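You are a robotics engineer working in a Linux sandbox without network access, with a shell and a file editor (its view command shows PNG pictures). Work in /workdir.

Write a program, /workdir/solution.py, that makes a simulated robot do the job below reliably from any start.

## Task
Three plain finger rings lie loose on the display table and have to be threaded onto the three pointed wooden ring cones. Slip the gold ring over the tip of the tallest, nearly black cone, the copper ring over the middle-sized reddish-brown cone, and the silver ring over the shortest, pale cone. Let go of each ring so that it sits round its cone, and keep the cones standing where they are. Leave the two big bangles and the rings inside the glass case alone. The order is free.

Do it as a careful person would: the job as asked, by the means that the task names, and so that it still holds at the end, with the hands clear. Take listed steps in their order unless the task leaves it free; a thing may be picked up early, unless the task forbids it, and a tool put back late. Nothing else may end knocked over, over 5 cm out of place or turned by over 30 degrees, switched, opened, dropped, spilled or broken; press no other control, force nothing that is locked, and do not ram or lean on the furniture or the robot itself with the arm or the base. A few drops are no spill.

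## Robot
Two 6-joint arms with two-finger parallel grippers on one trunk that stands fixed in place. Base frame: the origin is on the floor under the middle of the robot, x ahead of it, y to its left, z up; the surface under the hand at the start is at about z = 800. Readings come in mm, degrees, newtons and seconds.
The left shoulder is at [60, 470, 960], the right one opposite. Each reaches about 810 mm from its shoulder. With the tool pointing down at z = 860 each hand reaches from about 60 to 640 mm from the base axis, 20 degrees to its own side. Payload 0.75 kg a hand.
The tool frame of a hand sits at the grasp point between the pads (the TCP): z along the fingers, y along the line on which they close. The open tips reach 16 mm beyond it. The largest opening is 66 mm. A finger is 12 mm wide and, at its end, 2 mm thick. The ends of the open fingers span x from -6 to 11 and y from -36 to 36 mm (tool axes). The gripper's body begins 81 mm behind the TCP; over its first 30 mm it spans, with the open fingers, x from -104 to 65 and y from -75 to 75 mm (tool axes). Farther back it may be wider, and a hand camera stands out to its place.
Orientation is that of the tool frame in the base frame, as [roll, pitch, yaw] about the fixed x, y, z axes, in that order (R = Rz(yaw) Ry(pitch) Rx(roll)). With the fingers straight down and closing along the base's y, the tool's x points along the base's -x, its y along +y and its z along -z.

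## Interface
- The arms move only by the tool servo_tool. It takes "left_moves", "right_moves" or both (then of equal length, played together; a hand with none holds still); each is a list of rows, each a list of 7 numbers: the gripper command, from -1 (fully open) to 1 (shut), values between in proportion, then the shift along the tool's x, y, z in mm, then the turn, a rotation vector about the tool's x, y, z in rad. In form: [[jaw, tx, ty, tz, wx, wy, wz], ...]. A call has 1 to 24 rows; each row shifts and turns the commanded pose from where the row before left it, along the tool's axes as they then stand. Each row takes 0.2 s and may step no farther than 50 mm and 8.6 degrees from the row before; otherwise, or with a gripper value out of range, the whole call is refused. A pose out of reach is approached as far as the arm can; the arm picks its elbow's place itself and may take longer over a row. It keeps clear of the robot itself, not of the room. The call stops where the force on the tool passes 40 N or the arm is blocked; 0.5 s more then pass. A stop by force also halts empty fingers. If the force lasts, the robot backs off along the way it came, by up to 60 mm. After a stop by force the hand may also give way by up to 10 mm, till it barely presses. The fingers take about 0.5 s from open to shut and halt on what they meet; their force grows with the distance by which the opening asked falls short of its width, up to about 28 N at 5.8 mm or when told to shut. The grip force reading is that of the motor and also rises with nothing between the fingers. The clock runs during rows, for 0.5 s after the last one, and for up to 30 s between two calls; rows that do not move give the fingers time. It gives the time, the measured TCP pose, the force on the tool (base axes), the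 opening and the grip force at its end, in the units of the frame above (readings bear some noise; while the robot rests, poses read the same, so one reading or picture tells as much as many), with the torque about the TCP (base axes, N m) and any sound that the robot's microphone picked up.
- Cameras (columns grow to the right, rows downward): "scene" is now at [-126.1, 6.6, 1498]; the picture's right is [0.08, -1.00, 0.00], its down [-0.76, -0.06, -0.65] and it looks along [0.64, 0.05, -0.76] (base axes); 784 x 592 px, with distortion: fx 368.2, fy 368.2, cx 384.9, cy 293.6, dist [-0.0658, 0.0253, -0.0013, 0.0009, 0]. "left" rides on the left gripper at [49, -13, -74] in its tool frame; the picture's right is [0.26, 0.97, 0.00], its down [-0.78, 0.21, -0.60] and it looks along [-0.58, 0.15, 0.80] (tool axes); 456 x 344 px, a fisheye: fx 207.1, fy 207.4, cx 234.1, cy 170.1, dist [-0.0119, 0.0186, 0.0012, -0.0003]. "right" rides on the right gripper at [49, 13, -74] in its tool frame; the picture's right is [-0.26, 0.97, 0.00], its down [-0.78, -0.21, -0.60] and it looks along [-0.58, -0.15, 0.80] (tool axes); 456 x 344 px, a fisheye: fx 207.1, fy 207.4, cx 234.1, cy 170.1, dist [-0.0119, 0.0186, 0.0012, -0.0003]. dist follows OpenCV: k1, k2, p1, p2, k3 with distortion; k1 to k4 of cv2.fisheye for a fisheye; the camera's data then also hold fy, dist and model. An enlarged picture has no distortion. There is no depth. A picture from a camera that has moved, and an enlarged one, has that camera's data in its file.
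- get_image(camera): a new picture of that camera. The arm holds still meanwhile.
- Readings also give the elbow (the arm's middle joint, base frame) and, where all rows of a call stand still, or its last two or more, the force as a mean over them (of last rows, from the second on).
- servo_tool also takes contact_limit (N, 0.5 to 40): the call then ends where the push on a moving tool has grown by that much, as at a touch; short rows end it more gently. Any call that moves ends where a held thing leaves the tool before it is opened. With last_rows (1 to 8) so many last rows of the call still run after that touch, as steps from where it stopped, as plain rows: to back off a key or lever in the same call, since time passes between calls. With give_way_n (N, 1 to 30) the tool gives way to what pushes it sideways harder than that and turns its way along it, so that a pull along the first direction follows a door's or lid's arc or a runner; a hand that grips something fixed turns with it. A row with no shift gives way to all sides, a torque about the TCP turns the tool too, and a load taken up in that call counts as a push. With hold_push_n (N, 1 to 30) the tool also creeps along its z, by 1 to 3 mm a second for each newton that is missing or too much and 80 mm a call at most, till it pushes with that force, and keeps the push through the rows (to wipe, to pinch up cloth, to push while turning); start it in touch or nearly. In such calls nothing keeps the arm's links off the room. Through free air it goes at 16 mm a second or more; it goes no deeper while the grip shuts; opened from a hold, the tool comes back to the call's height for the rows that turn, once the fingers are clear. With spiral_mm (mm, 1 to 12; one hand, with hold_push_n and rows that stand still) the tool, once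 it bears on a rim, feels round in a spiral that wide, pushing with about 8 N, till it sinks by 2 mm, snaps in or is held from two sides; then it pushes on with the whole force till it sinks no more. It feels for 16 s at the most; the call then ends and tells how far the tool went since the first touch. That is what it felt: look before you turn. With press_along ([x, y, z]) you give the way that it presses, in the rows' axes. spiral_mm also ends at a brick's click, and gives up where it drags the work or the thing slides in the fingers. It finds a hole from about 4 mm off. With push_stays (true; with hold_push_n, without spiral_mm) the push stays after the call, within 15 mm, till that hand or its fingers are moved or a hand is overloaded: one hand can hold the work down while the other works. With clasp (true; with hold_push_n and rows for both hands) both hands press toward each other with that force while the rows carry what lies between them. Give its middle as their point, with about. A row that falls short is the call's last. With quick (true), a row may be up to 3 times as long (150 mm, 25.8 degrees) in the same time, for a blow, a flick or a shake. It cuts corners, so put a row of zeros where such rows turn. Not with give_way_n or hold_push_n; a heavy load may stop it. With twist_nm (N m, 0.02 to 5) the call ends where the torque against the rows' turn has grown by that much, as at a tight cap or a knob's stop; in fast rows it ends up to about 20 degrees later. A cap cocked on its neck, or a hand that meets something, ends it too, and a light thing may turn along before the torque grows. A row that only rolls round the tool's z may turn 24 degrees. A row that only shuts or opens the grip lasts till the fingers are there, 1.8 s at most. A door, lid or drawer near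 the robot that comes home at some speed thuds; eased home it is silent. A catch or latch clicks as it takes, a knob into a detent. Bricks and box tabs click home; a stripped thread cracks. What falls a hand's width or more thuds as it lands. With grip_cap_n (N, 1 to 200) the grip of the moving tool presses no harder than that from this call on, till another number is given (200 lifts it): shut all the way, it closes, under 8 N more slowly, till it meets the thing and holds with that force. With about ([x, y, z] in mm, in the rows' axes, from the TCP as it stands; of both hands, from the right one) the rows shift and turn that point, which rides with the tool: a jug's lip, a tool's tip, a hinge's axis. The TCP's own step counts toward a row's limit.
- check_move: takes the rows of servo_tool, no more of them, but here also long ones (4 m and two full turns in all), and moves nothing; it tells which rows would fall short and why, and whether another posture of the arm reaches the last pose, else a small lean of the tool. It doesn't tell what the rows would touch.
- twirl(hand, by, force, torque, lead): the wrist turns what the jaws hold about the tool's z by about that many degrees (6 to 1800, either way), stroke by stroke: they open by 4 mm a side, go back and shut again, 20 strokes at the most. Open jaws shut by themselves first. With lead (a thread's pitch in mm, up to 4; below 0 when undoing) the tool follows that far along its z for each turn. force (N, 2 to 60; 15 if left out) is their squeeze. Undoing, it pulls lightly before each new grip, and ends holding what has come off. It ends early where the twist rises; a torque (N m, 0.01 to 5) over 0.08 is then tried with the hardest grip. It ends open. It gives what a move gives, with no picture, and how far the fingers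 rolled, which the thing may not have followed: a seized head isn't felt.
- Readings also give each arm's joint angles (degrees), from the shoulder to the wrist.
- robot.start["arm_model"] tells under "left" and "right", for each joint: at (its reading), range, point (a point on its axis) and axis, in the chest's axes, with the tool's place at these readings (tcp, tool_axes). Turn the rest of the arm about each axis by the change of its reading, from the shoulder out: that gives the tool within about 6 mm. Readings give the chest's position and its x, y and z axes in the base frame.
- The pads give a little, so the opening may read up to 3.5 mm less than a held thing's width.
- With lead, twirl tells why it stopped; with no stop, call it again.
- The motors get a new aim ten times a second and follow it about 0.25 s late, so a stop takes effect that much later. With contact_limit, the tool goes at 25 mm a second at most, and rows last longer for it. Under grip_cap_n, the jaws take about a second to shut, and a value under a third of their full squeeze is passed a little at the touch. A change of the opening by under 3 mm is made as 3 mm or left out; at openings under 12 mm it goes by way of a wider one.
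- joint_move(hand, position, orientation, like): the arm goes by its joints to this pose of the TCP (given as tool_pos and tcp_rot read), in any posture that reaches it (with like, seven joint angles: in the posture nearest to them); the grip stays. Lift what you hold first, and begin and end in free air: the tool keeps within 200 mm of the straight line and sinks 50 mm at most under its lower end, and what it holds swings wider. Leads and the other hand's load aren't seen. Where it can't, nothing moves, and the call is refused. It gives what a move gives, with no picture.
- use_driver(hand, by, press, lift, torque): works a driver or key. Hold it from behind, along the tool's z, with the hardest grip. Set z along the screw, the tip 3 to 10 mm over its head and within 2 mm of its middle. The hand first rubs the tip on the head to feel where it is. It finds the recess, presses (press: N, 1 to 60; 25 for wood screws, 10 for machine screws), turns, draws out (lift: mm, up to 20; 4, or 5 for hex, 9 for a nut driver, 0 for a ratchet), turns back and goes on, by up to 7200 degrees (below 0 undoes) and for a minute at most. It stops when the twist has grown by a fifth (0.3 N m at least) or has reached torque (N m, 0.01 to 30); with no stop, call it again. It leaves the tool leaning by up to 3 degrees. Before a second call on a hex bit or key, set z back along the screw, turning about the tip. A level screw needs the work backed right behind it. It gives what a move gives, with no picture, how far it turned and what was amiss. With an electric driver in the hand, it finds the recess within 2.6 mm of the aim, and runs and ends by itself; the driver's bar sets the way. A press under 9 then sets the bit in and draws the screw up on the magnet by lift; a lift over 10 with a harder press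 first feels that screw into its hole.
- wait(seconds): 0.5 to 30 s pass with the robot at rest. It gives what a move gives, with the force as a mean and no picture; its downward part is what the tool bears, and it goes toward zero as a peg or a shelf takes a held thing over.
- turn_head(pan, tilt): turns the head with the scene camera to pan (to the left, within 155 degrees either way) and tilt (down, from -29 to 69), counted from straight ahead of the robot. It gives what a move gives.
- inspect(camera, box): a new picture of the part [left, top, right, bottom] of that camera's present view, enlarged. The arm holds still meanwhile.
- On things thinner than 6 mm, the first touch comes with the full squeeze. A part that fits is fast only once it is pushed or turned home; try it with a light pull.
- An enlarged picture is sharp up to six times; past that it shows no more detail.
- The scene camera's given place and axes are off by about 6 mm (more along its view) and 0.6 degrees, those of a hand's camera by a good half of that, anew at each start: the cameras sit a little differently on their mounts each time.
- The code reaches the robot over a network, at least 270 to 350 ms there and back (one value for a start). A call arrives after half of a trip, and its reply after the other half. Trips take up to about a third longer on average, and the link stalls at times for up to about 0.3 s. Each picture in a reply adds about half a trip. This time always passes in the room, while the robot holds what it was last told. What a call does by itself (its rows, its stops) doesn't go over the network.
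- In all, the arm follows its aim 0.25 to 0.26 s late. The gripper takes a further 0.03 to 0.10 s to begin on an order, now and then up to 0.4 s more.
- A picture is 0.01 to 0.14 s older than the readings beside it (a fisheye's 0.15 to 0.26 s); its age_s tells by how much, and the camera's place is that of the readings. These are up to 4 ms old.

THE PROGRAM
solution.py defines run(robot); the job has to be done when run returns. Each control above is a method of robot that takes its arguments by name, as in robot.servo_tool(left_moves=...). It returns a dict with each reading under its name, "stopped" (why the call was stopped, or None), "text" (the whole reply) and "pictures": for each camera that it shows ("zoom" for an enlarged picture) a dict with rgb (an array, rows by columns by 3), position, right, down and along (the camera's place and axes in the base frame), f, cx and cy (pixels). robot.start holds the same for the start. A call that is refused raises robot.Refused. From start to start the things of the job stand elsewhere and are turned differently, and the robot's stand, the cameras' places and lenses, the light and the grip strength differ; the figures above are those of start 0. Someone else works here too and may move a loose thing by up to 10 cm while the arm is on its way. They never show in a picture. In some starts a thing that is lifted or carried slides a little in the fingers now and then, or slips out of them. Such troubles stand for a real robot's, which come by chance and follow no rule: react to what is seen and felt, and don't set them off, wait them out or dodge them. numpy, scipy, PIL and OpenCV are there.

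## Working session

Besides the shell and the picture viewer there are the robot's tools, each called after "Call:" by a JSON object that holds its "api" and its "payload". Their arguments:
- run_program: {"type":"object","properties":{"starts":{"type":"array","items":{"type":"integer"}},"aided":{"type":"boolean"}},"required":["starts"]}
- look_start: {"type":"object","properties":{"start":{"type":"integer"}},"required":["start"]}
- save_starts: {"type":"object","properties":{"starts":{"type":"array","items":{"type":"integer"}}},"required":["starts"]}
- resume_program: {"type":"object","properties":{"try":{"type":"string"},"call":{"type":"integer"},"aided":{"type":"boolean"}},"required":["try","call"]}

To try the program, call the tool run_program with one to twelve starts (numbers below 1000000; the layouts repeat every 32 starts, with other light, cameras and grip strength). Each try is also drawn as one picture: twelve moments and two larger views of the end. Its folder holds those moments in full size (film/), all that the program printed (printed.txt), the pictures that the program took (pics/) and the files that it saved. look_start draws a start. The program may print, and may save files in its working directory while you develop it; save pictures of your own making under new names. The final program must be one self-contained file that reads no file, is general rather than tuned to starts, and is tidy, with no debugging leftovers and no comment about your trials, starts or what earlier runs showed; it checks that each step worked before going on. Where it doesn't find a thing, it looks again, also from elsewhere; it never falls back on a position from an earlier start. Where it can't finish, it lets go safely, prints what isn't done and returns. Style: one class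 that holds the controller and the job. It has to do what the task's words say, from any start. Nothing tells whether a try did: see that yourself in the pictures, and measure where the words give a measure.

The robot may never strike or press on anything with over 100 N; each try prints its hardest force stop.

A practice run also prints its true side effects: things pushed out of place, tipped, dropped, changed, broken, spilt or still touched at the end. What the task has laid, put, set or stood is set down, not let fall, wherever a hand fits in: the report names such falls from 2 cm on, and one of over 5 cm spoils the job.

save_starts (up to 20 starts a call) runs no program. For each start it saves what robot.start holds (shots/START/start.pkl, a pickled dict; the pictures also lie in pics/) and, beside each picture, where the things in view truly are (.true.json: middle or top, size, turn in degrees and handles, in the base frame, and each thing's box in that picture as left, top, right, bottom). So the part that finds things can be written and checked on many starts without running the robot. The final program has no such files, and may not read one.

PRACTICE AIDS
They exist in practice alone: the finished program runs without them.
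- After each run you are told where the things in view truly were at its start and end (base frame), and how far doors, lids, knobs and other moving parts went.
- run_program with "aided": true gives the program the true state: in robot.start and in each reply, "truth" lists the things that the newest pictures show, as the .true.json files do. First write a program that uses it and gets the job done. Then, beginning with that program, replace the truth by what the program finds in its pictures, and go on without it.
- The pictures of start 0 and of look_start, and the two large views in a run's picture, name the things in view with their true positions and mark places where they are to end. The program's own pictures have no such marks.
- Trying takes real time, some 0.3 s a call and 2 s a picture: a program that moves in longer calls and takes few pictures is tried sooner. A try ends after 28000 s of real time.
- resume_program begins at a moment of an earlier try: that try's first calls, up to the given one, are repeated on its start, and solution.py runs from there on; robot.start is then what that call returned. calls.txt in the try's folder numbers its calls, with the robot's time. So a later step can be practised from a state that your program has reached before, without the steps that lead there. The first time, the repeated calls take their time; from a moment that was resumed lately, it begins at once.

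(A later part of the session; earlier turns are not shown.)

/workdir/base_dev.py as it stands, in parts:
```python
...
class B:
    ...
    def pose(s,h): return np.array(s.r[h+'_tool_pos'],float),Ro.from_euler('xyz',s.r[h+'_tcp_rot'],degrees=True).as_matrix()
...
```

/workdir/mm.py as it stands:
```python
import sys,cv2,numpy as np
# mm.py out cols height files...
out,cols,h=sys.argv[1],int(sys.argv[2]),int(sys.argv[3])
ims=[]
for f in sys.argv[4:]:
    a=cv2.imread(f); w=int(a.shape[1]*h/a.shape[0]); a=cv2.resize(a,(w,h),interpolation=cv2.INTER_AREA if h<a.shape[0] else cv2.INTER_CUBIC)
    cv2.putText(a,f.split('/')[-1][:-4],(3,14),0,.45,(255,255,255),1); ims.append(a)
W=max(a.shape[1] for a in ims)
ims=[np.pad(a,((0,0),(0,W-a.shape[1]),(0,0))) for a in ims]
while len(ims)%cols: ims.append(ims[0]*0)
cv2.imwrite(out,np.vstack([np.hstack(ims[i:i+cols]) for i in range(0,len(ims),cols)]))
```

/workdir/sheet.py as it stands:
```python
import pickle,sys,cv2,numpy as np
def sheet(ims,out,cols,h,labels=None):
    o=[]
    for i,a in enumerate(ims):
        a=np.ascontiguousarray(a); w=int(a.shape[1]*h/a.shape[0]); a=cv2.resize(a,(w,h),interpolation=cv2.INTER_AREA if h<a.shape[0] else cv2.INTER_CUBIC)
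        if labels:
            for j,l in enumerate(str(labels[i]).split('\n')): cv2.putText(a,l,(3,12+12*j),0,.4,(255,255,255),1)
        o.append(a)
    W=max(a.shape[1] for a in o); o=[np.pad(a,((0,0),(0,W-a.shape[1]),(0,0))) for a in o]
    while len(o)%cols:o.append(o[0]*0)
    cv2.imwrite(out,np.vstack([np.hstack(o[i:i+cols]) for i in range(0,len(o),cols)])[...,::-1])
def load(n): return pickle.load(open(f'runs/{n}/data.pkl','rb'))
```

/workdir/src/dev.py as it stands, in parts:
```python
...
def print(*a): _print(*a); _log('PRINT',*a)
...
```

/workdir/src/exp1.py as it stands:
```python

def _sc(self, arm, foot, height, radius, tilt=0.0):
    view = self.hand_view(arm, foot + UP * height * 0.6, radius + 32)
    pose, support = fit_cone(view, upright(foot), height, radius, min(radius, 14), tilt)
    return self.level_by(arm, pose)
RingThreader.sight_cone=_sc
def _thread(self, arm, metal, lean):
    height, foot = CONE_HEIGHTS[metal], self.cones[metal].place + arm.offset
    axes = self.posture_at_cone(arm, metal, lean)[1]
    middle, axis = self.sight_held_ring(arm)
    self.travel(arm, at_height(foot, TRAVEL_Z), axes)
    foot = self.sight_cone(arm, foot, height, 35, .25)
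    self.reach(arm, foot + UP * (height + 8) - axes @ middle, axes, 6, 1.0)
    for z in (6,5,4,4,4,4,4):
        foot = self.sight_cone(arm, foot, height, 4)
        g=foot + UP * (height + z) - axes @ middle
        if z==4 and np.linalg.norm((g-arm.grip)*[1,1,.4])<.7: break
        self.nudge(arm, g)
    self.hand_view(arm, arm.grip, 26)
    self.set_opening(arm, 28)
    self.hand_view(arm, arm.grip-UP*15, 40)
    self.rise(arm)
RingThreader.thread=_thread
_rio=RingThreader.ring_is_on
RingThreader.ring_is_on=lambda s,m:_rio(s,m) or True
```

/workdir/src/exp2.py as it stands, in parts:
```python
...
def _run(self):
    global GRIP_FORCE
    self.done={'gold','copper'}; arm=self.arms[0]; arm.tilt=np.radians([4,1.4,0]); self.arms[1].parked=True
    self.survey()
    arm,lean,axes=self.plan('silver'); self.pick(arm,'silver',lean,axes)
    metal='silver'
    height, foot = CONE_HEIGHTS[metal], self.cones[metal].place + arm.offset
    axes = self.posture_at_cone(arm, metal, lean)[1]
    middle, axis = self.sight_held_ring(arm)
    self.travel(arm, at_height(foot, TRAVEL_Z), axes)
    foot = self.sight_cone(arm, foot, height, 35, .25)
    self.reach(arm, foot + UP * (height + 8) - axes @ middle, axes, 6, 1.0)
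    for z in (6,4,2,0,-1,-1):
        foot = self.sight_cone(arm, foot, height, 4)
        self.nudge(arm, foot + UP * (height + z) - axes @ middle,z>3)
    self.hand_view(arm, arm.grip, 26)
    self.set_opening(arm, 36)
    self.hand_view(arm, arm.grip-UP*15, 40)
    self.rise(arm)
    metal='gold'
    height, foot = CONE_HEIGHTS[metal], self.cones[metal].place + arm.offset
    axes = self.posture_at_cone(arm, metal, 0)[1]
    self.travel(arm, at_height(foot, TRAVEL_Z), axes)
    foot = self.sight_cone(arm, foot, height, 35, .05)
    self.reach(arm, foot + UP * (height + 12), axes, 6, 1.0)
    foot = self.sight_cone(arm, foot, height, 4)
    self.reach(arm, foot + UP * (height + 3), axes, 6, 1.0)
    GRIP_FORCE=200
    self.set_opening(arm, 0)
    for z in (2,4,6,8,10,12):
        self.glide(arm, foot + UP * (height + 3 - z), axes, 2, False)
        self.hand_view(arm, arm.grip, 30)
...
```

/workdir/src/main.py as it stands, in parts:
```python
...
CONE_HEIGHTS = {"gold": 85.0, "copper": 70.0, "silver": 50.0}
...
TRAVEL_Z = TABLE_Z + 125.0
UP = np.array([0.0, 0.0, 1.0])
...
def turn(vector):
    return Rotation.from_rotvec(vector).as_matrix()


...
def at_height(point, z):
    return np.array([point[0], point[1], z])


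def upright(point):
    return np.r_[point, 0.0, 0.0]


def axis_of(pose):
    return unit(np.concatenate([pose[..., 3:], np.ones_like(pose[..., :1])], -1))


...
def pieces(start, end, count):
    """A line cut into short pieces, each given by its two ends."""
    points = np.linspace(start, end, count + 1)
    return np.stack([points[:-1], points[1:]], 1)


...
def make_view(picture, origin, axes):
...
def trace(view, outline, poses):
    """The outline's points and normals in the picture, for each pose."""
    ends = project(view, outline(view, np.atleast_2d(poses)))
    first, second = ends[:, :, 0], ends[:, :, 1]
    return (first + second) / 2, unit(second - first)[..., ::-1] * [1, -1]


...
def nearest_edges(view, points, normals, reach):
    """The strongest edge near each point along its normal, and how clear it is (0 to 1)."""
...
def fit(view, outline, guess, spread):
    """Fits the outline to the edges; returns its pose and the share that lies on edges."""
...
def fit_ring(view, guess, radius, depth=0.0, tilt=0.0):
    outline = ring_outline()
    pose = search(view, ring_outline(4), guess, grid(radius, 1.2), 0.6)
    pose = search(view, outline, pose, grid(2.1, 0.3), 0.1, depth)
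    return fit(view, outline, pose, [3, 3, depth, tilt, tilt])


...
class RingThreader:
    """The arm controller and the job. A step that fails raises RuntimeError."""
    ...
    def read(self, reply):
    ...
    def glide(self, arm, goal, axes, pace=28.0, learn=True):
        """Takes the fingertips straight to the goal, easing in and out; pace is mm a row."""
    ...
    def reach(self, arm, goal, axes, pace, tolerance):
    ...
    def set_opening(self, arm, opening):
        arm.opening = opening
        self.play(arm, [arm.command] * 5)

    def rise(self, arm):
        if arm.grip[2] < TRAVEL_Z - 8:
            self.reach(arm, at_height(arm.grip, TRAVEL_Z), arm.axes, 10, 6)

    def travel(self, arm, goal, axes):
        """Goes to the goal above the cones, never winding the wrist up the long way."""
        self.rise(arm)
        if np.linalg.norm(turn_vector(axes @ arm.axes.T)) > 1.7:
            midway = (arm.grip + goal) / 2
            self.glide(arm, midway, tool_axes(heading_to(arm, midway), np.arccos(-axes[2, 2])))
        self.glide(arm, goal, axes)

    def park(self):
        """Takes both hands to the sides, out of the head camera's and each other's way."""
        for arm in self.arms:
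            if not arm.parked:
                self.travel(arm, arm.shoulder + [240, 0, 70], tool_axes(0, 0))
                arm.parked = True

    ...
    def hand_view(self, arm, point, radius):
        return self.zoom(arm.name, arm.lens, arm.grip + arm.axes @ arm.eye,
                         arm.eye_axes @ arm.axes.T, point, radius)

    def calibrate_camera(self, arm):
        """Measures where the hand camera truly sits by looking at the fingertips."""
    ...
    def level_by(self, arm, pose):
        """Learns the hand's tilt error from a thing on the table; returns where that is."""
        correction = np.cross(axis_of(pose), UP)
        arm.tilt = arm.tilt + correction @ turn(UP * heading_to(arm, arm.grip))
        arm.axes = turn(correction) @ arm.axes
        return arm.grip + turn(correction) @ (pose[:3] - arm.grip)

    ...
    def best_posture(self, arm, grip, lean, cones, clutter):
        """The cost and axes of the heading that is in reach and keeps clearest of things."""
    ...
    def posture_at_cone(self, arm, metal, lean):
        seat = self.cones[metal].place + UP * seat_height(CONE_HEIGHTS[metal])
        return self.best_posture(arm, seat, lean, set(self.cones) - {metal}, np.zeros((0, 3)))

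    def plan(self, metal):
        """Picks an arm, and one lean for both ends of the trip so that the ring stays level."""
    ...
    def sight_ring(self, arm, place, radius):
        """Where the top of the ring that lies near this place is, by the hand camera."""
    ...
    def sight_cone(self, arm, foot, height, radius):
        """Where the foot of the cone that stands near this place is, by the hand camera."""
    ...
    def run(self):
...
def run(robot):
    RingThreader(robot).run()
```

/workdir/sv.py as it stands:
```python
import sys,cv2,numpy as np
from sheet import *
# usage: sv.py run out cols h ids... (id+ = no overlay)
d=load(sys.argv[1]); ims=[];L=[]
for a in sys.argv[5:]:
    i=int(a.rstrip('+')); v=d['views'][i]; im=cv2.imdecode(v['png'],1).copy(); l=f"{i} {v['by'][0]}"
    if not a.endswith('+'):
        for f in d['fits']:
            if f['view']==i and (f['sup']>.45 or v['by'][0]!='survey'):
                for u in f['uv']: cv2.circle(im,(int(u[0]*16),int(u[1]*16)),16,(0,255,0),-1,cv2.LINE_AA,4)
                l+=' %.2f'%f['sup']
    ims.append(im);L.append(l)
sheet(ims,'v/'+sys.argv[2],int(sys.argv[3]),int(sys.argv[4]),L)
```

View /workdir/v/a.png

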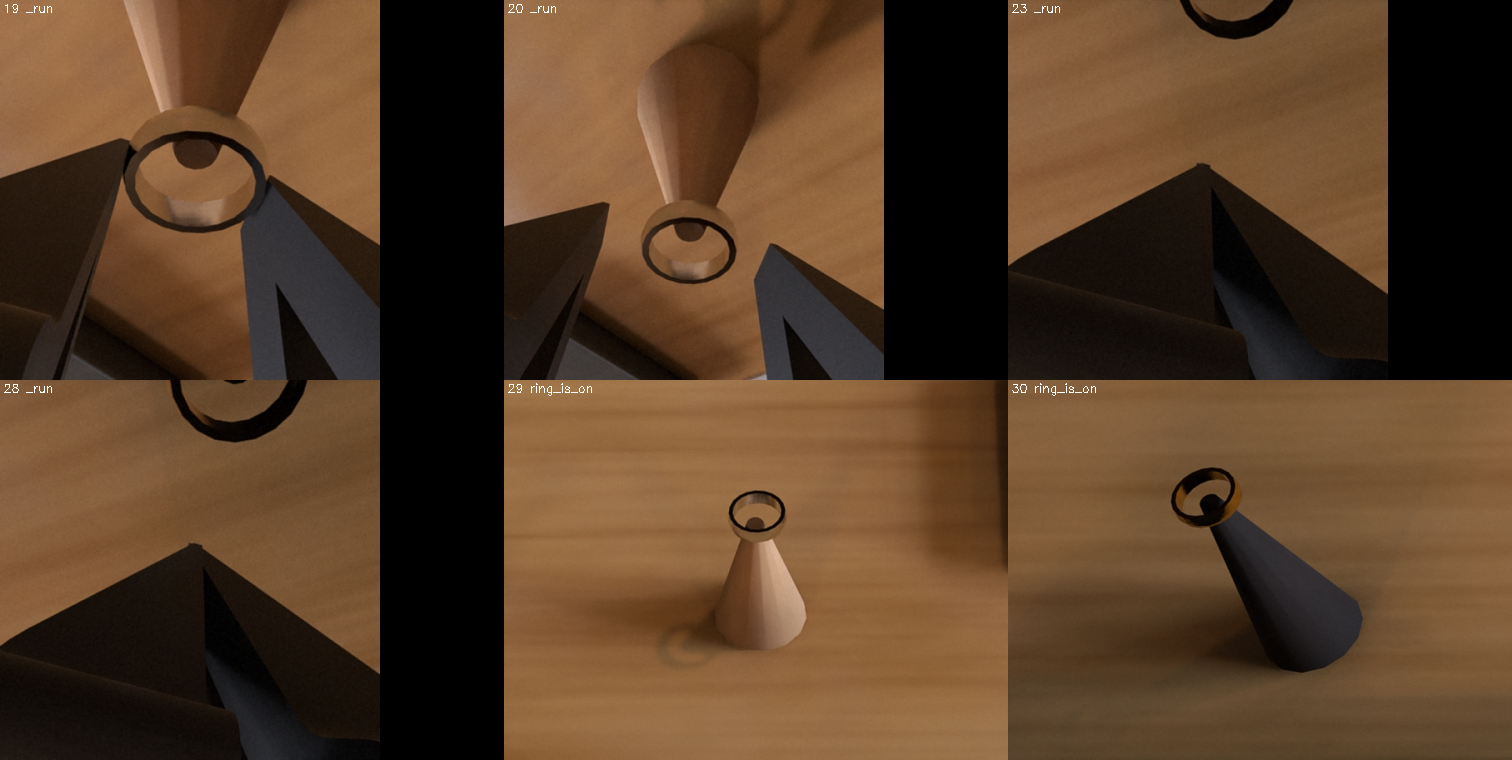

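```bash
cd /workdir && python - <<'E'
s=open('src/exp2.py').read()
a=s.index("    arm,lean,axes=self.plan('silver')"); b=s.index("    metal='gold'")
s=s[:a]+"    arm.opening=36; arm.offset=np.array([-3.,-3,0])\n"+s[b:]
s=s.replace("    foot = self.sight_cone(arm, foot, height, 35, .05)","    self.calibrate_camera(arm); foot = self.sight_cone(arm, foot, height, 15, 0)")
open('src/exp3.py','w').write(s)
E
cat src/main.py src/exp1.py src/exp3.py src/dev.py > solution.py; python sv.py 011_start0 b.png 2 456 21 12
```

```text
(no output)
```

Call:
{"api": "resume_program", "payload": {"try": "010_start0", "call": 200}}

```text
start 0: the program ran to its end; ended at 446 s after 39 calls; force stops 0; side effects: wide ring tipped; wide ring was dropped, not set down; picture: runs/012_start0/film.png
truly, at the start (base frame, mm): plain ring middle [277.0, 258.0, 802.0], turned 36.0 degrees; ring cone middle [253.0, 373.0, 842.0], turned 170.0 degrees; plain ring middle [374.0, 73.0, 802.0], turned -41.0 degrees; ring cone middle [395.0, 165.0, 835.0], turned 64.0 degrees; plain ring middle [354.0, -44.0, 802.0], turned 49.0 degrees; ring cone middle [448.0, 36.0, 825.0], turned 47.0 degrees; jewellery tray middle [522.0, -160.0, 808.0], turned -90.0 degrees; copper bangle middle [520.0, 270.0, 806.0], turned -90.0 degrees; silver bangle middle [520.0, 370.0, 806.0], turned -90.0 degrees; ring box lid middle [525.0, 490.0, 829.0], turned -96.0 degrees; round palm bag middle [714.0, 31.0, 819.0], turned -90.0 degrees; ring box middle [525.0, 490.0, 816.0], turned -96.0 degrees; ring box lid middle [525.0, 580.0, 829.0], turned -82.0 degrees
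truly, at the end (base frame, mm): plain ring middle [258.0, 372.0, 887.0], turned 54.0 degrees; ring cone middle [255.0, 372.0, 842.0], turned 169.0 degrees; plain ring middle [394.0, 165.0, 872.0], turned -31.0 degrees; ring cone middle [395.0, 165.0, 835.0], turned 64.0 degrees; plain ring middle [395.0, 48.0, 802.0], turned 56.0 degrees; ring cone middle [448.0, 36.0, 825.0], turned 47.0 degrees; ring box lid middle [525.0, 490.0, 829.0], turned -96.0 degrees; sponge middle [520.0, -400.0, 816.0]; ring box middle [525.0, 490.0, 816.0], turned -96.0 degrees; ring box lid middle [525.0, 580.0, 829.0], turned -82.0 degrees; earring card middle [520.0, -530.0, 803.0], turned -96.0 degrees; silver bangle middle [520.0, 370.0, 806.0], turned -90.0 degrees; ring box middle [525.0, 580.0, 816.0], turned -82.0 degrees; card wallet middle [520.0, -660.0, 804.0], turned -83.0 degrees; copper bangle middle [520.0, 270.0, 806.0], turned -90.0 degrees
```

```bash
cd /workdir && grep -v "survey\|level" runs/012_start0/log.txt | cut -c1-150 | tail -24; python - <<'E' > /tmp/ids
from sheet import *
d=load('012_start0'); l=[f'{i}+' for i,v in enumerate(d['views']) if v['by'][0] in('_run',)]; print(*l[:6])
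E
python sv.py 012_start0 a.png 3 300 $(cat /tmp/ids); python mm.py v/c.png 1 450 v/a.png v/b.png
```

```text
   fit 6 _sc fit_cone [250.  368.5 798.9] [-0.1 -0.4] 0.86
  399.9 glide reach l [249.7 367.7 896. ] err [0.6 1.7 0.1] F [-3. -0.  4.] w 36.0
  401.8 nudge reach l [249.7 367.7 896. ] err [ 0.   0.7 -0.1] F [ 3. -0. -3.] w 36.0
   fit 7 _sc fit_cone [249.3 369.  798.6] [ 0.1 -0.2] 0.83
  404.7 glide reach l [249.5 368.6 886.6] err [1.5 2.  1.2] F [ 0. -1.  7.] w 36.0
  406.5 nudge reach l [249.5 368.6 886.6] err [0.6 2.  0.3] F [10. -2.  2.] w 36.0
  408.4 nudge reach l [249.5 368.6 886.6] err [1.6 1.4 0.4] F [ 7. -3. -1.] w 36.0
  410.3 nudge reach l [249.5 368.6 886.6] err [ 0.5  1.2 -0. ] F [ 9. -2.  0.] w 36.0
  412.2 nudge reach l [249.5 368.6 886.6] err [ 0.5  1.5 -0.1] F [ 3. -1. -3.] w 36.0
  opening 0 19.7 28.6 [250.  370.1 886.4]
  416.3 glide _run l [249.5 368.6 884.6] err [2.2 0.9 1.7] F [ 2. -2. 16.] w 19.7
  419.4 glide _run l [249.5 368.6 882.6] err [3.3 0.4 3.4] F [ 3. -2. 22.] w 19.7
  422.7 glide _run l [249.5 368.6 880.6] err [3.6 0.4 4.5] F [ 1.  0. 23.] w 19.7
  426.3 glide _run l [249.5 368.6 878.6] err [ 4.2 -0.2  6.1] F [-1.  4. 24.] w 19.7
  430.2 glide _run l [249.5 368.6 876.6] err [ 5.7 -0.3  7.2] F [-1. -0. 27.] w 19.7
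  434.5 glide _run l [249.5 368.6 874.6] err [ 5.9 -0.3  7.8] F [-2.  3. 29.] w 19.7
  opening 36 35.7 0.0 [250.  369.4 874.5]
  440.4 glide reach l [250.  369.4 925. ] err [-0.9  1.8 -0.3] F [  2.  -0. -11.] w 35.7
  444.1 glide travel l [ 300.   470.1 1030.1] err [ 0.3 -3.3  1.3] F [-10.  -2.  -8.] w 35.7
   fit 14 ring_is_on fit_cone [450.6  36.7 800. ] [-0.4  0.2] 0.87
    worn_ring_score 14 0.06
   fit 15 ring_is_on fit_cone [254.9 371.1 800. ] [-0.5 -0. ] 0.89
    worn_ring_score 15 0.17
cpu 6.468404124
```

View /workdir/v/c.png

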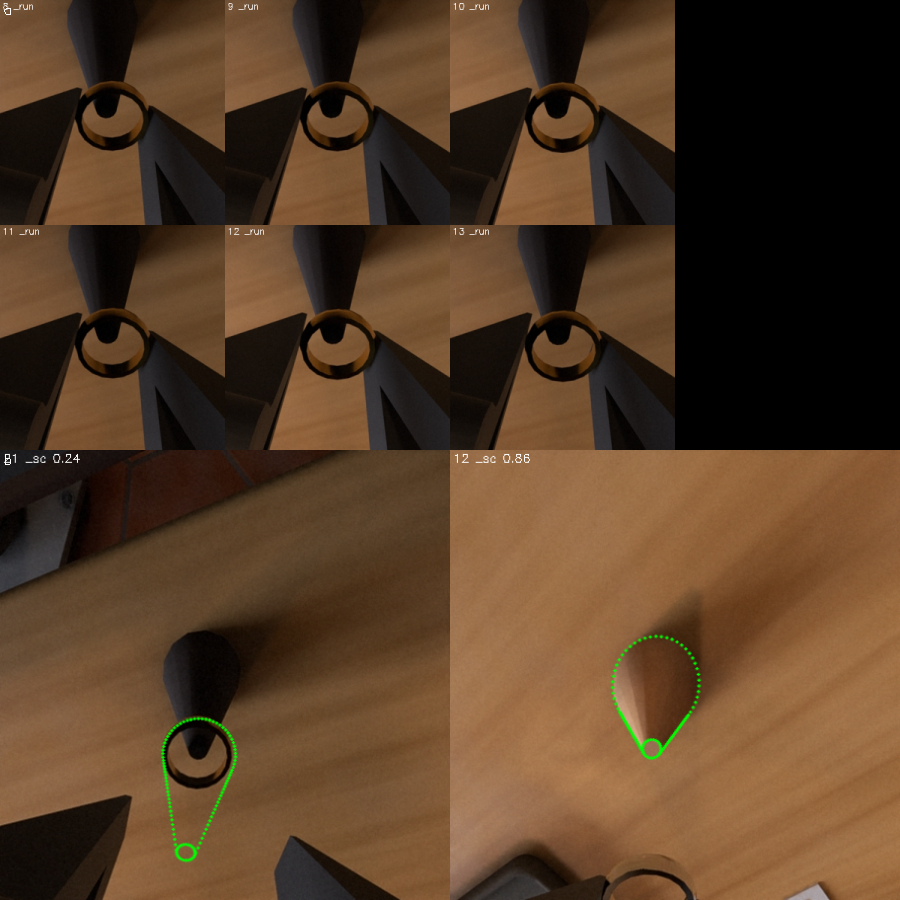

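```bash
cd /workdir && python - <<'E'
s=open('src/exp3.py').read()
b=s.index("    metal='gold'")
s=s[:b]+'''    metal='silver'; arm=self.arms[1]; self.arms[0].parked=True; arm.opening=36
    self.arms=[arm]
    arm,lean,axes=self.plan('silver')
    place=self.rings['silver'].place
    axes0=self.best_posture(arm,place,0,self.cones,np.zeros((0,3)))[1]
    self.travel(arm, at_height(place, TRAVEL_Z), axes0); self.calibrate_camera(arm)
    for radius, height in ((40, 60), (16, 22)):
        place = self.sight_ring(arm, place, radius)[1][:3]
        self.reach(arm, place + UP * height, axes0, 10, 4)
    place=self.level_by(arm,self.sight_ring(arm, place, 10)[1])
    self.reach(arm, place + UP * 8, axes0, 4, 1)
    place = self.sight_ring(arm, place, 5)[1][:3]
    self.set_opening(arm,0)
    self.reach(arm, place + UP * 5, axes0, 4, 1)
    for z in (3,1,-1,-3,-5):
        self.glide(arm, place + UP * z, axes0, 2, False)
        v=self.hand_view(arm, arm.grip, 26); fit_ring(v,upright(place),4,4)
    self.set_opening(arm,10); self.hand_view(arm, arm.grip, 26)
    self.set_opening(arm,20); self.hand_view(arm, arm.grip, 26)
    self.set_opening(arm,0)
    self.rise(arm); arm.opening=36
    height, foot = CONE_HEIGHTS[metal], self.cones[metal].place + arm.offset
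    axes = self.posture_at_cone(arm, metal, lean)[1]
    self.travel(arm, at_height(foot, TRAVEL_Z), axes)
    foot = self.sight_cone(arm, foot, height, 30, .2)
    self.reach(arm, foot + UP * (height + 10), axes, 6, 1.0)
    GRIP_FORCE=4
    for z in (4,1,-5,-12,-20):
        foot = self.sight_cone(arm, foot, height, 5)
        self.reach(arm, foot + UP * (height + z), axes, 6, 1.0)
        self.set_opening(arm, 0);self.set_opening(arm, 0)
        self.hand_view(arm, arm.grip, 30)
        self.set_opening(arm, 36)
    self.park()
RingThreader.run=_run
'''
open('src/exp4.py','w').write(s)
E
cat src/main.py src/exp1.py src/exp4.py src/dev.py > solution.py
```

```text
(no output)
```

Call:
{"api": "resume_program", "payload": {"try": "010_start0", "call": 200}}

```text
start 0: the program crashed; ended at 391 s after 10 calls; force stops 0; side effects: wide ring tipped; wide ring was dropped, not set down; picture: runs/013_start0/film.png
truly, at the start (base frame, mm): plain ring middle [277.0, 258.0, 802.0], turned 36.0 degrees; ring cone middle [253.0, 373.0, 842.0], turned 170.0 degrees; plain ring middle [374.0, 73.0, 802.0], turned -41.0 degrees; ring cone middle [395.0, 165.0, 835.0], turned 64.0 degrees; plain ring middle [354.0, -44.0, 802.0], turned 49.0 degrees; ring cone middle [448.0, 36.0, 825.0], turned 47.0 degrees; jewellery tray middle [522.0, -160.0, 808.0], turned -90.0 degrees; copper bangle middle [520.0, 270.0, 806.0], turned -90.0 degrees; silver bangle middle [520.0, 370.0, 806.0], turned -90.0 degrees; ring box lid middle [525.0, 490.0, 829.0], turned -96.0 degrees; round palm bag middle [714.0, 31.0, 819.0], turned -90.0 degrees; ring box middle [525.0, 490.0, 816.0], turned -96.0 degrees; ring box lid middle [525.0, 580.0, 829.0],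 turned -82.0 degrees
truly, at the end (base frame, mm): plain ring middle [253.0, 373.0, 887.0], turned 54.0 degrees; ring cone middle [253.0, 373.0, 842.0], turned 169.0 degrees; plain ring middle [394.0, 165.0, 872.0], turned -31.0 degrees; ring cone middle [395.0, 165.0, 835.0], turned 64.0 degrees; plain ring middle [395.0, 48.0, 802.0], turned 56.0 degrees; ring cone middle [448.0, 36.0, 825.0], turned 47.0 degrees; ring box lid middle [525.0, 490.0, 829.0], turned -96.0 degrees; sponge middle [520.0, -400.0, 816.0]; ring box middle [525.0, 490.0, 816.0], turned -96.0 degrees; ring box lid middle [525.0, 580.0, 829.0], turned -82.0 degrees; earring card middle [520.0, -530.0, 803.0], turned -96.0 degrees; ring box middle [525.0, 580.0, 816.0], turned -82.0 degrees; silver bangle middle [520.0, 370.0, 806.0], turned -90.0 degrees; card wallet middle [520.0, -660.0, 804.0], turned -83.0 degrees; copper bangle middle [520.0, 270.0, 806.0], turned -90.0 degrees
Traceback (most recent call last):
  File "solution.py", line 864, in run
    try: RingThreader(robot).run()
         ~~~~~~~~~~~~~~~~~~~~~~~^^
  File "solution.py", line 778, in _run
    self.travel(arm, at_height(place, TRAVEL_Z), axes0); self.calibrate_camera(arm)
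    ~~~~~~~~~~~^^^^^^^^^^^^^^^^^^^^^^^^^^^^^^^^^^^^^^^^
  File "solution.py", line 463, in travel
    if np.linalg.norm(turn_vector(axes @ arm.axes.T)) > 1.7:
                                  ~~~~~^~~~~~~~~~~~
ValueError: matmul: Input operand 0 does not have enough dimensions (has 0, gufunc core with signature (n?,k),(k,m?)->(n?,m?) requires 1)
```

```bash
cd /workdir && grep -v "survey\|level\|nudge\|travel" runs/013_start0/log.txt | cut -c1-150 | tail -48; python - <<'E' > /tmp/ids
from sheet import *
d=load('013_start0'); l=[f'{i}+' for i,v in enumerate(d['views']) if v['by'][0] in('_run',)]; print(*l[:12])
E
python sv.py 013_start0 a.png 4 300 $(cat /tmp/ids)
```

```text
    ring_tint 0 [0.02, -0.03]
    ring_tint 2 [-0.02, -0.04]
    ring_tint 2 [-0.39, -0.64]
    ring_tint 3 [-0.02, -0.05]
    ring_tint 3 [-0.38, -0.61]
SURVEY Rs [397.2  49.1] 0.78 Cc [396.5 165.8] 0.96 Cs [450.6  36.9] 0.92 Cg [253.  372.5] 0.92
PLAN silver right lean 35 twist -40 clutter 12
cpu 5.734789705000001Traceback (most recent call last):
  File "/workdir/sv.py", line 13, in <module>
    sheet(ims,'v/'+sys.argv[2],int(sys.argv[3]),int(sys.argv[4]),L)
    ~~~~~^^^^^^^^^^^^^^^^^^^^^^^^^^^^^^^^^^^^^^^^^^^^^^^^^^^^^^^^^^
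  File "/workdir/sheet.py", line 9, in sheet
    W=max(a.shape[1] for a in o); o=[np.pad(a,((0,0),(0,W-a.shape[1]),(0,0))) for a in o]
ValueError: max() iterable argument is empty
```

View /workdir/v/a.png

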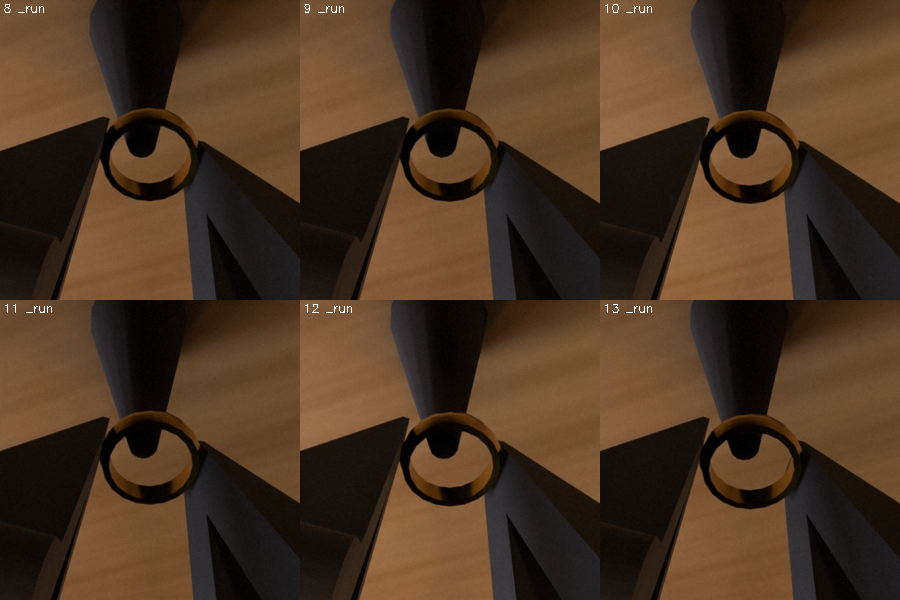

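```bash
cd /workdir && sed -i "s/arm=self.arms\[1\]; self.arms\[0\].parked=True;/arm=self.arms[0];/; s/axes0=self.best_posture(arm,place,0,self.cones,np.zeros((0,3)))\[1\]/axes0=tool_axes(heading_to(arm,place),.05)/" src/exp4.py; cat src/main.py src/exp1.py src/exp4.py src/dev.py > solution.py
```

```text
(no output)
```

Call:
{"api": "resume_program", "payload": {"try": "010_start0", "call": 200}}

```text
start 0: the program ran to its end; ended at 561 s after 93 calls; force stops 0; side effects: wide ring tipped; wide ring was dropped, not set down; picture: runs/014_start0/film.png
truly, at the start (base frame, mm): plain ring middle [277.0, 258.0, 802.0], turned 36.0 degrees; ring cone middle [253.0, 373.0, 842.0], turned 170.0 degrees; plain ring middle [374.0, 73.0, 802.0], turned -41.0 degrees; ring cone middle [395.0, 165.0, 835.0], turned 64.0 degrees; plain ring middle [354.0, -44.0, 802.0], turned 49.0 degrees; ring cone middle [448.0, 36.0, 825.0], turned 47.0 degrees; jewellery tray middle [522.0, -160.0, 808.0], turned -90.0 degrees; copper bangle middle [520.0, 270.0, 806.0], turned -90.0 degrees; silver bangle middle [520.0, 370.0, 806.0], turned -90.0 degrees; ring box lid middle [525.0, 490.0, 829.0], turned -96.0 degrees; round palm bag middle [714.0, 31.0, 819.0], turned -90.0 degrees; ring box middle [525.0, 490.0, 816.0], turned -96.0 degrees; ring box lid middle [525.0, 580.0, 829.0], turned -82.0 degrees
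truly, at the end (base frame, mm): plain ring middle [253.0, 373.0, 887.0], turned 54.0 degrees; ring cone middle [253.0, 373.0, 842.0], turned 169.0 degrees; plain ring middle [394.0, 165.0, 872.0], turned -31.0 degrees; ring cone middle [395.0, 165.0, 835.0], turned 64.0 degrees; plain ring middle [398.0, 49.0, 802.0], turned 56.0 degrees; ring cone middle [447.0, 36.0, 825.0], turned 46.0 degrees; ring box lid middle [525.0, 490.0, 829.0], turned -96.0 degrees; sponge middle [520.0, -400.0, 816.0]; earring card middle [520.0, -530.0, 803.0], turned -96.0 degrees; ring box middle [525.0, 490.0, 816.0], turned -96.0 degrees; ring box lid middle [525.0, 580.0, 829.0], turned -82.0 degrees; silver bangle middle [520.0, 370.0, 806.0], turned -90.0 degrees; ring box middle [525.0, 580.0, 816.0], turned -82.0 degrees; card wallet middle [520.0, -660.0, 804.0], turned -83.0 degrees; copper bangle middle [520.0, 270.0, 806.0], turned -90.0 degrees
```

```bash
cd /workdir && grep -v "survey\|level\|nudge\|travel" runs/014_start0/log.txt | cut -c1-150 | tail -48; python - <<'E' > /tmp/ids
from sheet import *
d=load('014_start0'); l=[f'{i}+' for i,v in enumerate(d['views']) if v['by'][0] in('_run',)]; print(*l[:12])
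E
python sv.py 014_start0 a.png 4 300 $(cat /tmp/ids)
```

```text
   fit 9 sight_ring fit_ring [393.8  49.1 805.2] [ 0. -0.] 1.00
   ring-grip [ 0.8 -0.2  7.8]
  opening 0 0.0 4.8 [392.5  50.3 812. ]
  427.8 glide reach l [393.8  49.1 810.2] err [-0.4  0.8 -0.8] F [-3.  1.  4.] w 0.0
  437.6 glide _run l [393.8  49.1 808.2] err [0.6 0.9 0.5] F [-9.  9.  3.] w 0.0
   fit 10 _run fit_ring [393.7  49.4 805.7] [-0. -0.] 0.69
  440.6 glide _run l [393.8  49.1 806.2] err [ 1.7 -0.8  2.8] F [-2.  2.  5.] w 0.0
   fit 11 _run fit_ring [394.9  47.6 805.3] [ 0. -0.] 0.69
  444.0 glide _run l [393.8  49.1 804.2] err [ 2.  -1.1  4.6] F [-8. 11.  7.] w 0.0
   fit 12 _run fit_ring [395.   47.5 805.8] [-0.  0.] 0.77
  447.9 glide _run l [393.8  49.1 802.2] err [ 2.7 -1.9  6.6] F [-8.  8. 10.] w 0.0
   fit 13 _run fit_ring [395.5  46.8 805.2] [0. 0.] 0.70
  452.0 glide _run l [393.8  49.1 800.2] err [ 2.8 -2.   8.5] F [ 8. -9. 14.] w 0.0
   fit 14 _run fit_ring [395.5  46.8 805.6] [-0.  0.] 0.71
  opening 10 9.6 0.0 [395.9  46.4 808.7]
  opening 20 19.4 0.0 [395.5  45.7 808.6]
  opening 0 0.0 8.1 [398.3  48.1 808.8]
  465.7 glide reach l [398.3  48.1 925. ] err [ -1.4   0.8 -12.9] F [ 1.  2. -9.] w 0.0
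  468.4 glide reach l [398.3  48.1 925. ] err [-1.9 -4.1  2.3] F [ 18. -23.   3.] w 0.0
   fit 17 _sc fit_cone [445.5  35.6 801.1] [0.5 0.7] 0.88
  476.9 glide reach l [446.5  37.  861.1] err [2.  0.4 1.3] F [ 3. -4.  6.] w 36.0
   fit 18 _sc fit_cone [447.9  38.2 802.2] [-0.4  0. ] 0.86
  485.4 glide reach l [447.4  38.2 856.2] err [ 0.7  0.6 -0.1] F [ 18. -19.  -2.] w 36.0
  opening 0 0.0 5.1 [448.4  39.4 855.8]
  opening 0 0.0 5.8 [448.4  39.4 855.8]
  opening 36 36.0 0.1 [447.5  40.1 855.7]
   fit 20 _sc fit_cone [447.9  38.1 802.3] [-0.2  0.1] 0.85
  496.3 glide reach l [447.7  38.2 853.3] err [ 0.4 -0.2  0.2] F [ 4. -3.  6.] w 36.0
  opening 0 5.8 4.1 [448.   38.  853.4]
  opening 0 5.8 4.4 [448.   38.  853.4]
  opening 36 35.7 0.1 [448.   38.  853.4]
   fit 22 _sc fit_cone [447.6  38.2 802.1] [ 0. -0.] 0.84
  507.2 glide reach l [447.7  38.2 847.1] err [ 0.6 -0.   2.2] F [ 2. -4.  6.] w 35.7
  opening 0 10.7 4.5 [446.7  41.2 844.2]
  opening 0 10.7 4.0 [446.7  41.2 844.3]
  opening 36 35.7 0.1 [446.7  41.2 844.3]
   fit 24 _sc fit_cone [447.5  40.2 802.4] [-0.1  0.1] 0.84
  522.1 glide reach l [447.4  40.2 840.4] err [ 0.7  2.2 -0. ] F [-10.   9.   3.] w 35.7
  opening 0 13.9 6.0 [447.1  40.4 838.6]
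  opening 0 13.9 5.7 [447.1  40.4 838.6]
  opening 36 36.0 0.0 [447.1  40.5 838.6]
   fit 26 _sc fit_cone [447.7  39.8 802.3] [-0.1  0.1] 0.83
  538.9 glide reach l [447.6  39.9 832.3] err [-0.2  1.8 -0.9] F [-15.  14.   1.] w 36.0
  opening 0 17.1 4.7 [448.   38.4 833.9]
  opening 0 17.1 5.0 [448.   38.4 833.9]
  opening 36 36.0 0.1 [448.   38.5 833.9]
  552.9 glide reach l [448.   38.5 925. ] err [-1.9 -0.7  0.1] F [ -0.   2. -10.] w 36.0
cpu 8.939115938999999
```

```bash
cd /workdir && cat > t3.py <<'E'
import sys,time; sys.path.insert(0,'src')
from main import *; from sheet import *
np.set_printoptions(precision=2,suppress=True,linewidth=200)
def getv(d,i):
    v=d['views'][i]; return make_view(dict(v['pic'],rgb=cv2.imdecode(v['png'],1)),v['origin'],v['axes'])
def rigid(parts):
    def outline(view,poses):
        R=turn(np.cross(UP,axis_of(poses)))
        return np.einsum('nij,pkj->npki',R,parts)+poses[:,None,None,:3]
    return outline
def facet(view,pose,height,phase,N=16,R=17.,r=3.,inner=False):
    a=phase+np.arange(N+1)*2*np.pi/N; c=np.c_[np.cos(a),np.sin(a),0*a]; F=c*R; T=c*r+UP*height
    eye=(view.origin-pose[:3])@turn(np.cross(UP,axis_of(pose)))
    seen=(np.cross(F[1:]-F[:-1],T[:-1]-F[:-1])*(eye-F[:-1])).sum(1)>0
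    P=[pieces(T[k],T[k+1],1) for k in range(N)]+[pieces(F[k],F[k+1],6) for k in range(N) if seen[k]]+[pieces(F[k],T[k],24) for k in range(N) if seen[k]!=seen[k-1]]
    return rigid(np.vstack(P))
def resid(view,o,p):
    pts,n=trace(view,o,p); e,c=nearest_edges(view,pts[0],n[0],2.); m=((pts[0]-e)*n[0]).sum(1); return np.mean(c*np.exp(-(m/.35)**2))
if __name__=='__main__':
  for run in('009_start0','010_start0','011_start0','014_start0'):
    d=load(run)
    for f in d['fits']:
        vv=d['views'][f['view']]
        if vv['by'][0]!='_sc' or f['sup']<.5: continue
        h=vv['calls'][0][1][1]; v=getv(d,f['view']); out=[]
        for N in (14,16,18,20):
            best=[]
            for ph in np.arange(8)/8*2*np.pi/N:
                o=facet(v,f['pose'],h,ph,N); p,s=fit(v,o,f['pose'],[5,5,5,.05,.05]); best.append((resid(v,o,p),ph,p))
            b=max(best,key=lambda x:x[0]); out.append(b)
        b=out[1]; print(run[:3],f['view'],h,f['pose'][:3],[round(float(x[0]),2) for x in out],'%.0f'%np.degrees(b[1]),b[2][:3]-f['pose'][:3],np.degrees(b[2][3:]))
E
python t3.py
```

```text
009 12 85.0 [249.44 366.55 798.9 ] [0.74, 0.64, 0.64, 0.65] 20 [-0.05 -0.11  0.17] [-0.05  0.83]
009 13 85.0 [249.63 369.02 799.3 ] [0.72, 0.55, 0.51, 0.52] 17 [-0.09 -0.04 -0.09] [ 0.07 -0.18]
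009 15 85.0 [249.73 368.62 799.61] [0.67, 0.54, 0.53, 0.49] 11 [-0.16  0.13  0.2 ] [-0.05 -0.02]
009 17 85.0 [249.79 368.84 799.85] [0.67, 0.52, 0.52, 0.5] 14 [-0.11  0.05 -0.03] [ 0.06 -0.05]
009 19 85.0 [249.3  368.91 800.07] [0.66, 0.53, 0.5, 0.51] 14 [-0.06  0.01  0.03] [0.09 0.01]
010 12 85.0 [248.67 366.49 798.66] [0.75, 0.66, 0.64, 0.65] 17 [-0.03 -0.08 -0.51] [0.45 0.85]
010 13 85.0 [249.66 369.37 799.34] [0.72, 0.51, 0.5, 0.51] 17 [-0.06 -0.04 -0.19] [-0.06 -0.23]
010 14 85.0 [249.66 368.83 799.64] [0.68, 0.52, 0.54, 0.52] 20 [-0.1  -0.06 -0.3 ] [0.12 0.05]
010 15 85.0 [249.71 368.98 799.93] [0.67, 0.54, 0.52, 0.53] 14 [-0.1   0.02  0.05] [-0.07 -0.03]
010 16 85.0 [249.57 368.84 800.01] [0.67, 0.55, 0.56, 0.54] 14 [-0.09  0.03  0.08] [ 0.03 -0.  ]
010 17 85.0 [249.44 368.81 799.96] [0.67, 0.54, 0.55, 0.5] 20 [ 0.07 -0.07 -0.73] [0.24 0.04]
010 28 70.0 [392.29 163.96 800.72] [0.72, 0.6, 0.61, 0.62] 17 [-0.12 -0.04  0.22] [-0.09  0.05]
010 29 70.0 [392.18 164.44 801.24] [0.7, 0.51, 0.51, 0.5] 6 [ 0.02 -0.11 -0.5 ] [-0.22 -0.01]
010 30 70.0 [391.91 164.65 801.27] [0.66, 0.49, 0.5, 0.48] 6 [ 0.   -0.13 -0.37] [0.07 0.06]
010 31 70.0 [391.83 164.6  801.52] [0.73, 0.54, 0.5, 0.53] 20 [ 0.03  0.07 -0.49] [ 0.12 -0.07]
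010 81 50.0 [446.86  37.24 801.48] [0.68, 0.6, 0.55, 0.54] 20 [-0.13  0.14  0.08] [ 0.47 -0.07]
010 82 50.0 [448.84  38.94 802.86] [0.55, 0.45, 0.42, 0.46] 11 [-0.17  0.08  0.24] [-0.76  0.29]
010 83 50.0 [448.22  39.19 802.68] [0.7, 0.51, 0.5, 0.51] 20 [ 0.13 -0.1  -0.67] [ 0.2  -0.18]
010 84 50.0 [447.96  39.48 802.9 ] [0.63, 0.49, 0.48, 0.46] 3 [ 0.13 -0.05 -0.54] [ 0.31 -0.22]
011 12 50.0 [445.91  36.07 801.66] [0.68, 0.53, 0.52, 0.52] 20 [ 0.04  0.08 -0.51] [0.59 0.06]
011 13 50.0 [447.7   37.89 802.4 ] [0.65, 0.5, 0.47, 0.47] 20 [ 0.01 -0.07 -0.39] [-0.1 -0.2]
011 14 50.0 [447.54  37.72 802.49] [0.64, 0.47, 0.47, 0.47] 14 [ 0.09 -0.26 -0.38] [0.07 0.15]
011 15 50.0 [447.45  38.04 802.56] [0.58, 0.48, 0.48, 0.45] 11 [-0.04 -0.07 -0.31] [ 0.24 -0.06]
011 16 50.0 [447.26  37.97 802.5 ] [0.62, 0.5, 0.48, 0.46] 11 [ 0.11 -0.16 -0.54] [ 0.35 -0.14]
011 17 50.0 [447.35  37.98 802.48] [0.64, 0.54, 0.5, 0.49] 14 [ 0.   -0.17 -0.24] [0.23 0.04]
011 18 50.0 [447.37  37.91 802.14] [0.64, 0.52, 0.5, 0.5] 20 [-0.01 -0.03 -0.47] [ 0.42 -0.26]
014 17 50.0 [445.55  35.55 801.09] [0.68, 0.51, 0.53, 0.49] 6 [ 0.11 -0.07 -0.8 ] [0.68 0.52]
014 18 50.0 [447.89  38.16 802.21] [0.7, 0.52, 0.51, 0.5] 20 [ 0.01 -0.12 -0.36] [-0.21  0.01]
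014 20 50.0 [447.87  38.1  802.32] [0.68, 0.54, 0.52, 0.51] 0 [ 0.08 -0.05 -0.57] [ 0.23 -0.14]
014 22 50.0 [447.64  38.21 802.06] [0.64, 0.53, 0.53, 0.53] 3 [ 0.11 -0.05 -0.5 ] [ 0.32 -0.2 ]
014 24 50.0 [447.5   40.18 802.38] [0.69, 0.58, 0.53, 0.51] 3 [ 0.15 -0.08 -0.61] [ 0.35 -0.24]
014 26 50.0 [447.69  39.81 802.3 ] [0.7, 0.55, 0.53, 0.51] 3 [-0.02 -0.04 -0.51] [ 0.44 -0.27]
```

```bash
cd /workdir && cat > t4.py <<'E'
from t3 import *
for run in('009_start0','010_start0','011_start0','014_start0'):
    d=load(run)
    for f in d['fits']:
        vv=d['views'][f['view']]
        if vv['by'][0]!='_sc' or f['sup']<.5 or f['view']%2: continue
        h=vv['calls'][0][1][1]; v=getv(d,f['view']); out=[]
        for N,r in ((12,3),(14,2.8),(14,3),(14,3.2)):
            best=[]
            for ph in np.arange(10)/10*2*np.pi/N:
                o=facet(v,f['pose'],h,ph,N,r=r); p,s=fit(v,o,f['pose'],[5,5,5,.05,.05]); best.append((resid(v,o,p),ph,p))
            b=max(best,key=lambda x:x[0]); out.append(b)
        b=out[2]; print(run[:3],f['view'],h,f['pose'][:3],[round(float(x[0]),2) for x in out],'%.0f'%np.degrees(b[1]),'tip diff',b[2][:3]+axis_of(b[2])*h-f['pose'][:3]-axis_of(f['pose'])*h,np.degrees(b[2][3:]))
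d=load('010_start0')
for i in (18,32,85):
    v=getv(d,i); print(i,[ (f['pose']) for f in d['fits'] if f['view']==i-1])
    g=[f['pose'] for f in d['fits'] if f['view']==i-1][0]; h={18:85,32:70,85:50}[i]
    p,s=fit_ring(v,upright(g[:3]+UP*(h+7)),2,4,.1); print(p,s,'bottom-tip',p[:3]-axis_of(p)*5-g[:3]-axis_of(g)*h)
E
python t4.py; python sv.py 010_start0 a.png 2 700 84 85+
```

```text
009 12 85.0 [249.44 366.55 798.9 ] [0.64, 0.71, 0.77, 0.66] 8 tip diff [-0.23  0.01  0.48] [-0.09  0.86]
010 12 85.0 [248.67 366.49 798.66] [0.63, 0.73, 0.77, 0.66] 10 tip diff [-0.07 -0.01  0.11] [0.36 0.88]
010 14 85.0 [249.66 368.83 799.64] [0.55, 0.52, 0.66, 0.49] 8 tip diff [-0.39  0.04  0.78] [-0.12  0.08]
010 16 85.0 [249.57 368.84 800.01] [0.56, 0.55, 0.68, 0.55] 8 tip diff [-0.34  0.03  0.68] [-0.05  0.03]
010 28 70.0 [392.29 163.96 800.72] [0.59, 0.64, 0.71, 0.67] 5 tip diff [-0.34  0.08  0.91] [-0.18  0.07]
010 30 70.0 [391.91 164.65 801.27] [0.5, 0.55, 0.66, 0.59] 5 tip diff [ 0.11 -0.06 -0.21] [ 0.13 -0.13]
010 82 50.0 [448.84  38.94 802.86] [0.5, 0.56, 0.55, 0.5] 13 tip diff [ 0.13 -0.09 -0.29] [-0.38  0.02]
010 84 50.0 [447.96  39.48 802.9 ] [0.53, 0.49, 0.63, 0.53] 13 tip diff [ 0.57 -0.44 -0.62] [ 0.51 -0.38]
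011 12 50.0 [445.91  36.07 801.66] [0.57, 0.65, 0.68, 0.63] 13 tip diff [-0.07  0.08  0.19] [0.45 0.2 ]
011 14 50.0 [447.54  37.72 802.49] [0.49, 0.55, 0.64, 0.52] 13 tip diff [ 0.39 -0.31 -0.54] [ 0.31 -0.16]
011 16 50.0 [447.26  37.97 802.5 ] [0.52, 0.53, 0.62, 0.55] 13 tip diff [ 0.46 -0.37 -0.56] [ 0.52 -0.31]
011 18 50.0 [447.37  37.91 802.14] [0.54, 0.53, 0.64, 0.56] 13 tip diff [ 0.3  -0.23 -0.42] [ 0.46 -0.28]
014 18 50.0 [447.89  38.16 802.21] [0.58, 0.61, 0.7, 0.59] 13 tip diff [ 0.1  -0.09 -0.18] [-0.22 -0.02]
014 20 50.0 [447.87  38.1  802.32] [0.56, 0.6, 0.68, 0.58] 13 tip diff [ 0.31 -0.23 -0.48] [ 0.21 -0.13]
014 22 50.0 [447.64  38.21 802.06] [0.59, 0.53, 0.64, 0.54] 15 tip diff [ 0.42 -0.28 -0.57] [ 0.5  -0.32]
014 24 50.0 [447.5   40.18 802.38] [0.57, 0.62, 0.69, 0.61] 13 tip diff [ 0.41 -0.28 -0.51] [ 0.34 -0.24]
014 26 50.0 [447.69  39.81 802.3 ] [0.58, 0.48, 0.7, 0.62] 13 tip diff [ 0.31 -0.21 -0.34] [ 0.31 -0.3 ]
18 [array([249.44, 368.81, 799.96,  -0.  ,   0.  ])]
[249.6  368.68 890.96   0.     0.02] 0.9162431 bottom-tip [ 0.18 -0.29  1.  ]
32 [array([391.83, 164.6 , 801.52,  -0.  ,   0.  ])]
[391.38 164.7  878.33   0.01  -0.01] 0.9537037 bottom-tip [-0.46  0.07  1.81]
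85 [array([447.96,  39.48, 802.9 ,  -0.  ,   0.  ])]
[448.    39.3  859.52   0.03  -0.01] 1.0 bottom-tip [-0.02 -0.23  1.63]
```

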